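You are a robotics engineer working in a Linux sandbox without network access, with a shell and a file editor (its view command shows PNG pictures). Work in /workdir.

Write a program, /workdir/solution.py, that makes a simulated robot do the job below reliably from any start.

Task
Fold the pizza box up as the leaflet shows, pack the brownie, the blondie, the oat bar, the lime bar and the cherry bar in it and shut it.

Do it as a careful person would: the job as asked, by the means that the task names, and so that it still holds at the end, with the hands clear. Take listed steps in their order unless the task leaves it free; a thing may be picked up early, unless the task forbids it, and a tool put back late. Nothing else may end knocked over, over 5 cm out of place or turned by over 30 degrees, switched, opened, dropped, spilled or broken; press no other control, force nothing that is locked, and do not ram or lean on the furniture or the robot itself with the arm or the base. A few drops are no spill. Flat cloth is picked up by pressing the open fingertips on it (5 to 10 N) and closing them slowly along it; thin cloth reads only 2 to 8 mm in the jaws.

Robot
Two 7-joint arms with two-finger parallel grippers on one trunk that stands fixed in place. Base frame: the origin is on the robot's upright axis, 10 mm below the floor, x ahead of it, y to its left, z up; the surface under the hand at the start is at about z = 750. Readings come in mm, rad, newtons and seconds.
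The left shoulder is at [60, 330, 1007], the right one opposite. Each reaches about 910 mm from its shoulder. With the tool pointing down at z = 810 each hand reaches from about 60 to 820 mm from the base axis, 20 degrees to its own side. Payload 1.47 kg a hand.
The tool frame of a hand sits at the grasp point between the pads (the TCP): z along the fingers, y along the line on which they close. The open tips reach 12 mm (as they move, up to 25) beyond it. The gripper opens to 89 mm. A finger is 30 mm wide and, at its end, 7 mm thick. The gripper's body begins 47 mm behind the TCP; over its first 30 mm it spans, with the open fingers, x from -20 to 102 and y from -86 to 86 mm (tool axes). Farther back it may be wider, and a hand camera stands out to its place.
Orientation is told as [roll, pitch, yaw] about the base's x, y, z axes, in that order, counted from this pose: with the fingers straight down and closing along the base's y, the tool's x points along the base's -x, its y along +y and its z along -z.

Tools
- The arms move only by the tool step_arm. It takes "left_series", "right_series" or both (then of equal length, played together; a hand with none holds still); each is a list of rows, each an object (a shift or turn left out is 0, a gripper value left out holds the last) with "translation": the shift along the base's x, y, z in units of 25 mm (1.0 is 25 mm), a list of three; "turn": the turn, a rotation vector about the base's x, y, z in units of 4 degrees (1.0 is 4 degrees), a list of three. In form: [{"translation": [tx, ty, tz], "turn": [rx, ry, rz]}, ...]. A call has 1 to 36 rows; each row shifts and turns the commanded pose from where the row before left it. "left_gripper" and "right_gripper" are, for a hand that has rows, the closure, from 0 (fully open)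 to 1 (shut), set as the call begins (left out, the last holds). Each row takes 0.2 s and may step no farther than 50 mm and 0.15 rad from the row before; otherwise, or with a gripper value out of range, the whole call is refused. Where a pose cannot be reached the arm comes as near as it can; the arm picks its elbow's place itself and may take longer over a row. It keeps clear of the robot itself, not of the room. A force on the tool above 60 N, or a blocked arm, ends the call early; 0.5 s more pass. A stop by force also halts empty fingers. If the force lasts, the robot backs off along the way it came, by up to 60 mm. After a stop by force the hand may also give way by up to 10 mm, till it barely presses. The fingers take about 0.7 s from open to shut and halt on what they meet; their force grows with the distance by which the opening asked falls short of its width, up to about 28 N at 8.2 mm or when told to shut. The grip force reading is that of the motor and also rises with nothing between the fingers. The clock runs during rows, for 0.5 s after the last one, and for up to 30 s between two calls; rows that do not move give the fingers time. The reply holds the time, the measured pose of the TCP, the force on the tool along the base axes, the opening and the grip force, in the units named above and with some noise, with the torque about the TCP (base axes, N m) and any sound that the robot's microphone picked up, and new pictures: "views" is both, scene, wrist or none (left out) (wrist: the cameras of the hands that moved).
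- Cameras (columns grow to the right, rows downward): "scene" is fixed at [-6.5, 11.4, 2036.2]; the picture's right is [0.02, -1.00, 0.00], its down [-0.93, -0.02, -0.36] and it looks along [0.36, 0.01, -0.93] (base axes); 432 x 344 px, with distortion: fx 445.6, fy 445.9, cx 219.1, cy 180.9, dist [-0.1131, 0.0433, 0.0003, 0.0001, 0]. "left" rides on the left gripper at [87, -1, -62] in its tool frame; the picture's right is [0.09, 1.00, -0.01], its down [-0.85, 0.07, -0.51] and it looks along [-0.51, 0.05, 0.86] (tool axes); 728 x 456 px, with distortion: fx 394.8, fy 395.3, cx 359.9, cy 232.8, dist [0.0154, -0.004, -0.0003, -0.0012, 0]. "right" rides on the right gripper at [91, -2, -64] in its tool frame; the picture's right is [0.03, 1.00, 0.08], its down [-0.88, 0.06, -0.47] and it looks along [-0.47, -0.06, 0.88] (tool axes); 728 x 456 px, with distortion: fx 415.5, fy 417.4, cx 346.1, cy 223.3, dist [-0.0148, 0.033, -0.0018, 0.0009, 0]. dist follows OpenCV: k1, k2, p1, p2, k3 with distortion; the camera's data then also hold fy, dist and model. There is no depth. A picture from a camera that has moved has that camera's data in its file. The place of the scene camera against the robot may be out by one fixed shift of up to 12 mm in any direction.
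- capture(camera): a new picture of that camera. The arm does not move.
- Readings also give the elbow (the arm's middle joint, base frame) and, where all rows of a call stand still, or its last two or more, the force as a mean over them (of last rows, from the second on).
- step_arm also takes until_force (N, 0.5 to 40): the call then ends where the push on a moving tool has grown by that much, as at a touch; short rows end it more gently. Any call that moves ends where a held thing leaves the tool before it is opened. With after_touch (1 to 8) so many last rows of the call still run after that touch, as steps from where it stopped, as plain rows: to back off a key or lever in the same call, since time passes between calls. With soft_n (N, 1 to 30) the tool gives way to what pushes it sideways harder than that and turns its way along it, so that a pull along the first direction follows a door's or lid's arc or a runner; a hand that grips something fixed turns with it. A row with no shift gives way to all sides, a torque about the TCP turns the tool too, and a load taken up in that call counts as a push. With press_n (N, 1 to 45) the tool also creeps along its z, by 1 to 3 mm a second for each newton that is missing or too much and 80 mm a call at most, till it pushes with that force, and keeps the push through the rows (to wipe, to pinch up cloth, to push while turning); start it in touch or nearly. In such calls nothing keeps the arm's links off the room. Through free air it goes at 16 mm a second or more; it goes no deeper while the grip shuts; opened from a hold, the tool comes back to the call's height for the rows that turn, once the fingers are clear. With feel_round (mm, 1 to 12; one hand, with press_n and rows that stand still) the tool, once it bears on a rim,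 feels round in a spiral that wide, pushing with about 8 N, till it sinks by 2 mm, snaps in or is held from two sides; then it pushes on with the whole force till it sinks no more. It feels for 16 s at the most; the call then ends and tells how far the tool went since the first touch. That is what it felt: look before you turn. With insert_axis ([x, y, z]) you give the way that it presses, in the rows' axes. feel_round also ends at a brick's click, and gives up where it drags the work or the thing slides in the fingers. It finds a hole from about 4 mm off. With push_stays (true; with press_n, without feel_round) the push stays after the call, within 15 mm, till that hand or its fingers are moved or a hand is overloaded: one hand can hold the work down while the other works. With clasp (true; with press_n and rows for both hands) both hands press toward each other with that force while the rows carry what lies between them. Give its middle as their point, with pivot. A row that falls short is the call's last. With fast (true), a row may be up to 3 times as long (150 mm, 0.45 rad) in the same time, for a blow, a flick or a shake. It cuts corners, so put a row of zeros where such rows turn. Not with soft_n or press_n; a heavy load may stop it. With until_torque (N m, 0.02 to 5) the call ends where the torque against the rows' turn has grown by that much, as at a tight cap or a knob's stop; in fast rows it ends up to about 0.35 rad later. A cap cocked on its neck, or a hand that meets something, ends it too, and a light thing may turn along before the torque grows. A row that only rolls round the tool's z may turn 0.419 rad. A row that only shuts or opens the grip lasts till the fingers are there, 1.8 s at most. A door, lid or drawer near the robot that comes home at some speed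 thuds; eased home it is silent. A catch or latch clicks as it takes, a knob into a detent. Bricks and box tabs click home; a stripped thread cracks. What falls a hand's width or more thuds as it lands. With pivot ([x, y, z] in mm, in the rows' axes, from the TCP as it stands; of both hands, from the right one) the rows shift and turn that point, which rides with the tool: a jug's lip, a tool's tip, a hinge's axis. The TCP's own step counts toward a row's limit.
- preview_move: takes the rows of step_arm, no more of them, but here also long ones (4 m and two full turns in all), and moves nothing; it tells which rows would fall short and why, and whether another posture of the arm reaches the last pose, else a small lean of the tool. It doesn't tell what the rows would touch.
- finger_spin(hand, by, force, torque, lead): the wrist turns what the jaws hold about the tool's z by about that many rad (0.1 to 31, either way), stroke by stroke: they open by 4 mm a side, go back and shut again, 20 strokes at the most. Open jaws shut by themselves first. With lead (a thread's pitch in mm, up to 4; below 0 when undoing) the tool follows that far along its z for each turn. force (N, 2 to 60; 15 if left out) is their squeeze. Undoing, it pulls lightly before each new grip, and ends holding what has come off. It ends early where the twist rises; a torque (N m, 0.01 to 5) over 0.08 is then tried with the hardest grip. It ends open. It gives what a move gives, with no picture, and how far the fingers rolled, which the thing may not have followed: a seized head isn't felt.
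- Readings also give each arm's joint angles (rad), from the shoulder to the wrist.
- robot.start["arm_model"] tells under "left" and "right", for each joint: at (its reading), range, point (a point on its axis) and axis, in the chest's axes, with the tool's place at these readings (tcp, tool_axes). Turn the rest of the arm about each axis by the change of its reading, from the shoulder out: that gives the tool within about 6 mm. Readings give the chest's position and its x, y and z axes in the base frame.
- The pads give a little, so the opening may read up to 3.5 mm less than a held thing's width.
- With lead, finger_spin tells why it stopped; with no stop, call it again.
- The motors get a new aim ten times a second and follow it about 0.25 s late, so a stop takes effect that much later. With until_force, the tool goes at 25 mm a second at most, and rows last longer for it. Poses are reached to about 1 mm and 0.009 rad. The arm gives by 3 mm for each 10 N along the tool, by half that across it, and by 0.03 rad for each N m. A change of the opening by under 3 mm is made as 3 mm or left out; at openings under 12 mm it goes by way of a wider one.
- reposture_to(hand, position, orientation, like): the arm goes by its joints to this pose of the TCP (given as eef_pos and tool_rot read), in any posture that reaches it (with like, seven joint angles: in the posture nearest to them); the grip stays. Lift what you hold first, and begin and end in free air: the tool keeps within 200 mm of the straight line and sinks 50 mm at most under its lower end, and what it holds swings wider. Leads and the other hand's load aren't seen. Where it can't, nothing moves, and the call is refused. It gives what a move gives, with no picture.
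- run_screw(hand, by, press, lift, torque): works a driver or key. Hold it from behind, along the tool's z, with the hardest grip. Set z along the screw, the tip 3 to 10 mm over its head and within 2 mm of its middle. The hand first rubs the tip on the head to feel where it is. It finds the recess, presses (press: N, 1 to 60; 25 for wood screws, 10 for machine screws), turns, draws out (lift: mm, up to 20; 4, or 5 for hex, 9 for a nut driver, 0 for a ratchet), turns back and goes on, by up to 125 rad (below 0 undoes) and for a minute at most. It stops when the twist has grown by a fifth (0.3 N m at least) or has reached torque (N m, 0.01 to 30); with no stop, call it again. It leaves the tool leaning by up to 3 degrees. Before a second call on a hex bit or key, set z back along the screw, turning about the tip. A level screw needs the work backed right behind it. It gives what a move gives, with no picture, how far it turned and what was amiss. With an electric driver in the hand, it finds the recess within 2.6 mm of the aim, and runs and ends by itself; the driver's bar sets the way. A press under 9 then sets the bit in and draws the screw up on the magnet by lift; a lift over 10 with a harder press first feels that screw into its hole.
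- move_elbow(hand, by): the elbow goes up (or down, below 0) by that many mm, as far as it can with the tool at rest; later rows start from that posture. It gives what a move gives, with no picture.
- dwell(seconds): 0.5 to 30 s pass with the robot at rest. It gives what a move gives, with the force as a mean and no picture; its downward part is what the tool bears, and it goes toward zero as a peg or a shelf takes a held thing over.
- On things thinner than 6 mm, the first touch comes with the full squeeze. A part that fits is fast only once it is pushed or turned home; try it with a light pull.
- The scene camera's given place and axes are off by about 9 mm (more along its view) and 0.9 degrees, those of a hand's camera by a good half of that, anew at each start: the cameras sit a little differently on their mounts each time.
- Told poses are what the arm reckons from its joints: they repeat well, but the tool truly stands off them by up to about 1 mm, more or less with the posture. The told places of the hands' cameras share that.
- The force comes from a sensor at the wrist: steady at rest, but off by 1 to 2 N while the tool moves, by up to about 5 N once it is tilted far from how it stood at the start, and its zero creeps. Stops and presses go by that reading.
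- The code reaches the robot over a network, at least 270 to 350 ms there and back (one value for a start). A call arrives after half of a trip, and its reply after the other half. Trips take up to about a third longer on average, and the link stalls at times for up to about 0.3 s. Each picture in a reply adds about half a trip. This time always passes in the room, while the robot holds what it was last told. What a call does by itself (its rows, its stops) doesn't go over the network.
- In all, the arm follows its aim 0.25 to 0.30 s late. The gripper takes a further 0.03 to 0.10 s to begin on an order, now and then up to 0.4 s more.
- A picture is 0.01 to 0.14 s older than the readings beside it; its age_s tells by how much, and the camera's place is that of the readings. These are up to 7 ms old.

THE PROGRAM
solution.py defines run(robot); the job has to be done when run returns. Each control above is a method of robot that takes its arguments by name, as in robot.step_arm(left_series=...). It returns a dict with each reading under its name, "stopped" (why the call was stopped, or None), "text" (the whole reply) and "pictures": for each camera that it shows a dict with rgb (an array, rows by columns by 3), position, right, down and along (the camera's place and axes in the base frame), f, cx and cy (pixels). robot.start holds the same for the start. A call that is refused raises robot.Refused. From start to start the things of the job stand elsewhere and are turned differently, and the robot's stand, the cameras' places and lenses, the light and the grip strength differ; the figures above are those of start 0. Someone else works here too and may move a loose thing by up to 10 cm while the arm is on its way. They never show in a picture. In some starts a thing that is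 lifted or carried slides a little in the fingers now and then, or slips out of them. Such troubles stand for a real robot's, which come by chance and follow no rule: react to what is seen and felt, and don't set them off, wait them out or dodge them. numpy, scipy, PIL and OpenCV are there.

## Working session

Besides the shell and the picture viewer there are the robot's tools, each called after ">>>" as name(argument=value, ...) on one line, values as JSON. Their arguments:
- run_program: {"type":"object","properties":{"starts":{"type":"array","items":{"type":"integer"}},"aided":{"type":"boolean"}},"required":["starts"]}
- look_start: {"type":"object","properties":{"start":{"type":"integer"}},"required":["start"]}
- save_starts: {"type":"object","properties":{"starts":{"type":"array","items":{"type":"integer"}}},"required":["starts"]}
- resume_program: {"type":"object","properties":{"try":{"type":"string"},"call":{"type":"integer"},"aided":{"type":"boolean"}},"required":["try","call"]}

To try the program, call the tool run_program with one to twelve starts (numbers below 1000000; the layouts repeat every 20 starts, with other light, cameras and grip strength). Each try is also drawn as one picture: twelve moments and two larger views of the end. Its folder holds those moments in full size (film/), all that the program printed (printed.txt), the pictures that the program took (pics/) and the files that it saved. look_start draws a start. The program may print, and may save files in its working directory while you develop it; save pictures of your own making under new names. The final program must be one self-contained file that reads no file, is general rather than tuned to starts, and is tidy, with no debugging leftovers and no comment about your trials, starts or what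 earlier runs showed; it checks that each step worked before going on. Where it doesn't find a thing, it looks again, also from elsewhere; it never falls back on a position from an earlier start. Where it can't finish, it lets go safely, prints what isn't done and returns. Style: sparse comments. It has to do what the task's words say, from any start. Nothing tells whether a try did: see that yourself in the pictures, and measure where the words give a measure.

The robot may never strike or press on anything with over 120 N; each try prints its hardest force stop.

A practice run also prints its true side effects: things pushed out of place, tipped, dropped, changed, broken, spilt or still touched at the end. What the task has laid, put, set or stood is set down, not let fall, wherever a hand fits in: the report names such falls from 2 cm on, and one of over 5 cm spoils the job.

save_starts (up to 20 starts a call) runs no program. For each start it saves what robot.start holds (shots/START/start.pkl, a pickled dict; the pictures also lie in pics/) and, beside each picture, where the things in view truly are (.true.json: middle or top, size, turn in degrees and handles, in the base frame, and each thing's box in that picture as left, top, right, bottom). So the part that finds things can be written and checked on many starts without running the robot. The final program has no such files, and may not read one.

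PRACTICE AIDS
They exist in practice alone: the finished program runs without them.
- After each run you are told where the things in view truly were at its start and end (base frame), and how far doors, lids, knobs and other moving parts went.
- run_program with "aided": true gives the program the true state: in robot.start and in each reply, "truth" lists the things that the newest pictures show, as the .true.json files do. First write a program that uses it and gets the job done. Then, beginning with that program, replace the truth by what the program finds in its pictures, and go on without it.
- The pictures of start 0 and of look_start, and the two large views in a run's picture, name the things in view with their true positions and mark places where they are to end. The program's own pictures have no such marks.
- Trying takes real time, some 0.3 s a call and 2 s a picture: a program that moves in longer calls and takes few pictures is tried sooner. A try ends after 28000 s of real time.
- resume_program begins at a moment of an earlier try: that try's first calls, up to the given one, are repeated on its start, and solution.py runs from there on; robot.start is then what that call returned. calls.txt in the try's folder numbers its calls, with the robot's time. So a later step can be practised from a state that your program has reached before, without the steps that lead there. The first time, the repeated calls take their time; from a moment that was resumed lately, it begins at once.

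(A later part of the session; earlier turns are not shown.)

```bash
cd /workdir && wc -l dev/*.py
```

```text
    99 dev/aid.py
   122 dev/bars.py
    88 dev/base.py
   216 dev/core.py
    40 dev/dbg.py
    12 dev/ed.py
    46 dev/exp.py
     5 dev/final.py
    23 dev/fitk.py
   511 dev/fold.py
     6 dev/joints.py
    30 dev/lab.py
    31 dev/main.py
    85 dev/model.py
    17 dev/mont.py
   150 dev/old_fold.py
   363 dev/old_fold2.py
   389 dev/old_fold3.py
   392 dev/old_fold4.py
   439 dev/old_fold5.py
   498 dev/old_fold6.py
   132 dev/old_pack.py
   180 dev/old_pack2.py
   191 dev/old_pack3.py
   202 dev/old_pack4.py
   141 dev/old_scene.py
   130 dev/old_see.py
   130 dev/old_view.py
   198 dev/pack.py
     6 dev/rect.py
   133 dev/scene.py
   133 dev/see.py
    17 dev/shots.py
    19 dev/show.py
    58 dev/spot.py
     7 dev/st.py
    16 dev/t_acc.py
    17 dev/t_ear.py
    27 dev/t_edge.py
    19 dev/t_elbow.py
    18 dev/t_foot.py
    24 dev/t_g2.py
    38 dev/t_gauge.py
    15 dev/t_grip.py
    29 dev/t_hover.py
    18 dev/t_in.py
    25 dev/t_in2.py
    12 dev/t_in3.py
    15 dev/t_in4.py
    12 dev/t_loose.py
    54 dev/t_loose2.py
    12 dev/t_place.py
    36 dev/t_track.py
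    12 dev/t_up.py
   141 dev/view.py
  5779 total
```

```bash
cd /workdir && cat dev/core.py dev/model.py
```

```text
from contextlib import suppress
from functools import lru_cache
from itertools import product

import cv2
import numpy as np
from scipy.optimize import least_squares
from scipy.spatial.transform import Rotation

HANDS = ('left', 'right')
DOWN = np.diag([-1.0, 1.0, -1.0])
FULL_OPEN = 88.8
JOINT_GIVE = np.array([0.56, 0.95, 1.57, 1.41, 0.75, 1.03, 1.0]) * 1e-6  # rad per N mm


def vec(*a):
    return np.array(a, float)


def sind(a):
    return np.sin(np.radians(a))


def cosd(a):
    return np.cos(np.radians(a))


def turn(v):
    """Rotation matrix of a rotation vector in degrees."""
    return cv2.Rodrigues(np.radians(np.asarray(v, float)))[0]


def wrap(a, period=360.0):
    return (a + period / 2) % period - period / 2


# A pose is [x, y, z, lean_x, lean_y, yaw]: the TCP, where the tool's top leans to, and its unwrapped yaw.
def axes_of(pose):
    return turn([-pose[4], pose[3], 0]) @ turn([0, 0, pose[5]]) @ DOWN


def tip_reach(opening):
    return np.sqrt(55.0 ** 2 - (opening / 2 - 8.9) ** 2) - 30.1


class Failure(Exception):
    pass


class Frame:
    """Table frame at a thing; with mirror -1 its y axis is flipped."""

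    def __init__(self, x, y, z, yaw, mirror=1):
        self.origin, self.yaw, self.mirror = vec(x, y, z), yaw, mirror
        self.axes = turn([0, 0, yaw]) @ np.diag([1.0, mirror, 1.0])

    def world(self, p):
        return np.asarray(p, float) @ self.axes.T + self.origin

    def local(self, p):
        return (np.asarray(p, float) - self.origin) @ self.axes

    def pose(self, p, yaw=0.0, lean=(0, 0), off=(0, 0), opening=0.0):
        """Pose that puts a fingertip point at p; off is that point's offset, in this frame, for an upright tool."""
        lean = self.axes[:2, :2] @ lean
        arm = turn([-lean[1], lean[0], 0]) @ self.axes @ vec(*off, -tip_reach(opening))
        return vec(*(self.world(p) - arm), *lean, self.yaw + self.mirror * yaw)


class Arms:
    def __init__(self, robot):
        self.robot = robot
        self.last, self.level = robot.start, 750.0
        self.aim = {h: self.measured(h) for h in HANDS}

    def measured(self, hand):
        m = Rotation.from_euler('xyz', self.last[hand + '_tool_rot']).as_matrix()
        up = m[:, 2]
        lean = up[:2] / max(np.hypot(*up[:2]), 1e-9) * np.degrees(np.arctan2(np.hypot(*up[:2]), up[2]))
        flat = turn([lean[1], -lean[0], 0]) @ m
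        middle = 140 if hand == 'left' else -140
        yaw = middle + wrap(np.degrees(np.arctan2(flat[1, 0], flat[0, 0])) - middle)
        return vec(*self.last[hand + '_eef_pos'], *lean, yaw)

    def force(self, hand):
        return vec(*self.last[hand + '_wrist_force'])

    def opening(self, hand):
        return self.last[hand + '_opening']

    def tip(self, hand):
        pose = self.measured(hand)
        return pose[:3] + axes_of(pose)[:, 2] * tip_reach(self.opening(hand))

    def chain(self, hand, angles):
        """The joints' points and axes, the TCP and the tool's axes at these joint angles."""
        model = self.robot.start['arm_model'][hand]
        spin, shift, points, axes = np.eye(3), vec(*self.robot.start['chest position']), [], []
        for point, axis, at, now in zip(model['point'], model['axis'], model['at'], angles):
            points.append(spin @ point + shift)
            axes.append(spin @ axis)
            joint = turn(axes[-1] * np.degrees(now - at))
            spin, shift = joint @ spin, joint @ (shift - points[-1]) + points[-1]
        return np.array(points), np.array(axes), spin @ model['tcp'] + shift, spin @ np.transpose(model['tool_axes'])

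    def give(self, hand, force):
        """How far a force on the fingertips moves the hand off its aim, as a pose difference."""
        points, axes, tcp, _ = self.chain(hand, self.last[hand + '_joint angles'])
        jacobian = np.hstack([np.cross(axes, tcp - points), axes]).T
        load = np.r_[force, np.cross(axes_of(self.aim[hand])[:, 2] * 22, force)]
        d = jacobian @ (JOINT_GIVE * (load @ jacobian)) + load * vec(0.18, 0.18, 0.24, 3e-5, 3e-5, 3e-5)
        return vec(*d[:3], *np.degrees([d[4], -d[3], d[5]]))

    def play(self, paths, openings=None, touch=False, **options):
        """Runs equally long lists of poses, one row each. Tells whether a wanted touch ended them."""
        count = len(next(iter(paths.values())))
        for first in range(0, count, 36):
            args = dict(options)
            for hand, path in paths.items():
                rows = []
                for pose in path[first:first + 36]:
                    spin = Rotation.from_matrix(axes_of(pose) @ axes_of(self.aim[hand]).T).as_rotvec(degrees=True)
                    rows.append({'translation': ((pose[:3] - self.aim[hand][:3]) / 25).tolist(),
                                 'turn': (spin / 4).tolist()})
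                    self.aim[hand] = pose
                args[hand + '_series'] = rows
                if openings and openings.get(hand) is not None:
                    args[hand + '_gripper'] = float(np.clip(1 - openings[hand] / FULL_OPEN, 0, 1))
            self.last = self.robot.step_arm(**args)
            short = [h for h in paths if h + ' hand out of reach' in self.last['text']]
            self.aim.update({h: self.measured(h) for h in (HANDS if self.last['stopped'] else short)})
            if touch and self.last['stopped']:
                return True
            if self.last['stopped'] or short:
                raise Failure(self.last['stopped'] or 'a pose is out of reach')
        return False

    def move(self, hand, *poses, opening=None, **options):
        return self.both(*[{hand: pose} for pose in poses], openings={hand: opening}, **options)

    def grip(self, hand, opening):
        for _ in range(4):
            if not self.move(hand, self.aim[hand], opening=opening, touch=True):
                return self.last[hand + '_grasp_force']
        raise Failure(self.last['stopped'])

    def bear(self, hand, force):
        """Corrects the aim of a hand that presses down, so that it does so with this force."""
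        here = self.measured(hand)
        lag = here - self.aim[hand] + self.give(hand, vec(0, 0, force - self.force(hand)[2]))
        self.move(hand, here - lag * 33 / max(33, np.linalg.norm(lag[:3])), step=5)

    def settle(self, *hands):
        """Takes the free hands' small offsets from their aims out of the moves that follow."""
        self.aim.update({hand: self.measured(hand) for hand in hands})

    def both(self, *stations, step=40.0, openings=None, **options):
        """Moves both hands in step through stations, each a dict of poses."""
        paths, here = {h: [] for h in stations[0]}, dict(self.aim)
        for station in stations:
            d = {h: station[h] - here[h] for h in paths}
            n = max(1, *(int(np.ceil(max(np.linalg.norm(v[:3]) / step, np.linalg.norm(v[3:]) / 7.5))) for v in d.values()))
            for h in paths:
                paths[h] += [here[h] + d[h] * i / n for i in range(1, n + 1)]
            here = station
        for earliest in (0, 6) * ('left' in paths):
            row = self.elbow_pause([self.aim['left']] + paths['left'], earliest)
            if row is not None:
                if self.play({h: path[:row] for h, path in paths.items()}, openings, **options):
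                    return True
                paths = {h: path[row:] for h, path in paths.items()}
                with suppress(self.robot.Refused):
                    self.reposture('left', self.aim['left'])
        return self.play(paths, openings, **options)

    def elbow_pause(self, path, earliest):
        """The row in free air at which the left elbow has to be drawn in, if the path would swing it toward the wall."""
        q = vec(*self.last['left_joint angles'])
        free = [row for row, pose in enumerate(path) if pose[2] > self.level + 108 and row >= earliest]
        for i, pose in enumerate(path if free else ()):
            points, axes, tcp, tool = self.chain('left', q)
            miss = np.r_[pose[:3] - tcp, Rotation.from_matrix(axes_of(pose) @ tool.T).as_rotvec()]
            q += miss @ np.linalg.pinv(np.hstack([np.cross(axes, tcp - points), axes]))
            if self.chain('left', q)[0][3, 1] > points[0, 1] + 25:
                return min(free, key=lambda row: abs(row - i))
        return None

    def azimuth(self, hand, p):
        d = p[:2] - self.shoulder(hand)
        return np.degrees(np.arctan2(d[1], d[0]))

    def shoulder(self, hand):
        return self.chain(hand, [0])[0][0, :2]

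    def park(self, poses, opening):
        """Goes to high poses and raises the elbows, which wander as the hands move."""
        self.both(poses, openings=dict.fromkeys(HANDS, opening))
        for hand in HANDS:
            if abs(self.last[hand + '_joint angles'][2]) > 0.1:
                with suppress(self.robot.Refused):
                    self.reposture(hand, poses[hand])

    def reposture(self, hand, pose):
        """Goes to pose with the elbow up, and no farther left than the left shoulder."""
        s, azimuth = (-1 if hand == 'left' else 1), self.azimuth(hand, pose)

        def misses(q):
            points, _, tcp, tool = self.chain(hand, q)
            out = max(0, points[3, 1] - self.shoulder('left')[1])
            return np.r_[(tcp - pose[:3]) / 30, 10 * (tool - axes_of(pose)).ravel(), q[2], out / 20, (q - guess) / 50]

        guess = vec(s * np.radians(azimuth), 0, 0, 1.9, 0, 1.2, np.radians(s * (azimuth - pose[5])) - np.pi)
        like = least_squares(misses, guess).x
        angles = Rotation.from_matrix(axes_of(pose) @ DOWN).as_euler('xyz')
        self.last = self.robot.reposture_to(hand=hand, position=pose[:3].tolist(), orientation=angles.tolist(), like=like.tolist())
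        self.aim[hand] = pose


# The box's frame: x away from the robot, y toward the lid, z up from the table. Outlines are those of the flat blank.
CARD = 3.0
SIDE_X, FLOOR_Y, EAR_Y, WALL = 86.5, 91.5, 88.0, 48.0
TOP_Y, INNER_Y, LID_Y, FLAP_Y, WING_X = -139.5, -146.2, 139.7, 313.0, 81.7


def both_halves(half):
    return half + [(-x, y) for x, y in half[::-1]]


def panels():
    """name: (parent, a point of the hinge, the way from it into the panel, outline)"""
    result = {
        'floor': (None, (0, 0), (0, 1), both_halves([(SIDE_X, -FLOOR_Y), (SIDE_X, FLOOR_Y)])),
        'front': ('floor', (0, -FLOOR_Y), (0, -1), both_halves([(88, TOP_Y), (88, -98), (SIDE_X, -FLOOR_Y)])),
        'top': ('front', (0, TOP_Y), (0, -1), both_halves([(83.5, INNER_Y), (83.5, TOP_Y)])),
        'inner': ('top', (0, INNER_Y), (0, -1),
                  both_halves([(30, -192), (32, -195), (63, -195), (65, -192), (81, -192), (83.5, INNER_Y)])),
        'back': ('floor', (0, FLOOR_Y), (0, 1), both_halves([(SIDE_X, FLOOR_Y), (SIDE_X, LID_Y)])),
        'lid': ('back', (0, LID_Y), (0, 1), both_halves([(WING_X, LID_Y), (WING_X, FLAP_Y)])),
        'flap': ('lid', (0, FLAP_Y), (0, 1), both_halves([(76.3, FLAP_Y), (65, 351.5)]))}
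    for s, at in ((-1, 'near'), (1, 'far')):
        for name, parent, hinge, way, outline in (
                ('side', 'floor', (SIDE_X, 0), (1, 0), [(SIDE_X, -EAR_Y), (134.5, -EAR_Y), (134.5, EAR_Y), (SIDE_X, EAR_Y)]),
                ('front ear', at + ' side', (0, -EAR_Y), (0, -1),
                 [(90, -147.7), (122.5, -147.7), (132.5, -128), (132.5, -EAR_Y), (90, -EAR_Y)]),
                ('back ear', at + ' side', (0, EAR_Y), (0, 1),
                 [(90, EAR_Y), (132.5, EAR_Y), (132.5, 123.2), (122.5, 143.3), (90, 143.3)]),
                ('wing', 'lid', (WING_X, 0), (1, 0),
                 [(WING_X, 146.3), (89.5, 148), (96, 152), (105.5, 161.8), (113.5, 174), (121.4, 189.5), (121.4, 290),
                  (WING_X, 305.5)])):
            result[f'{at} {name}'] = (parent, (s * hinge[0], hinge[1]), (s * way[0], way[1]),
                                      [(s * x, y) for x, y in outline[::s]])
    return result


PANELS = panels()


def rim(outline, spacing):
    """Points along a counterclockwise outline and the outward directions there."""
    points, outward = [], []
    for a, b in zip(outline, np.roll(outline, -1, 0)):
        length = np.linalg.norm(b - a)
        count = int(round(length / spacing))
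        points += [a + (b - a) * (i + 0.5) / count for i in range(count)]
        outward += [vec(b[1] - a[1], a[0] - b[0]) / length] * count
    return np.reshape(points, (-1, 2)), np.reshape(outward, (-1, 2))


@lru_cache(64)
def folded(*folds):
    """For each panel the rotation and shift from the flat blank to its place at these (panel, angle) folds."""
    folds, places = dict(folds), {None: (np.eye(3), np.zeros(3))}
    for name, (parent, hinge, way, _) in PANELS.items():
        spin, shift = places[parent]
        bend, hinge = turn(vec(way[1], -way[0], 0) * folds.get(name, 0)), vec(*hinge, CARD / 2)
        places[name] = (spin @ bend, spin @ (hinge - bend @ hinge) + shift)
    return [np.array([places[name][i] for name in PANELS]) for i in (0, 1)]


def lifted(points, z):
    points = np.asarray(points, float)
    return np.concatenate([points, np.full_like(points[..., :1], z)], -1)


def rectangle(x0, x1, y0, y1):
    return vec((x0, y0), (x1, y0), (x1, y1), (x0, y1))


def apart(a, b):
    """How far the box's corners lie from each other in two frames."""
    corners = lifted(rectangle(-135, 135, -190, 350), 0)
    return np.linalg.norm(a.world(corners) - b.world(corners), axis=1).max()


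def inside_tray(box, points):
    """How far points lie inside the four walls."""
    return np.min(vec(85, 82) - np.abs(box.local(points)[..., :2]), -1)


def unit(v):
    return v / np.maximum(np.linalg.norm(v, axis=-1, keepdims=True), 1e-9)
```

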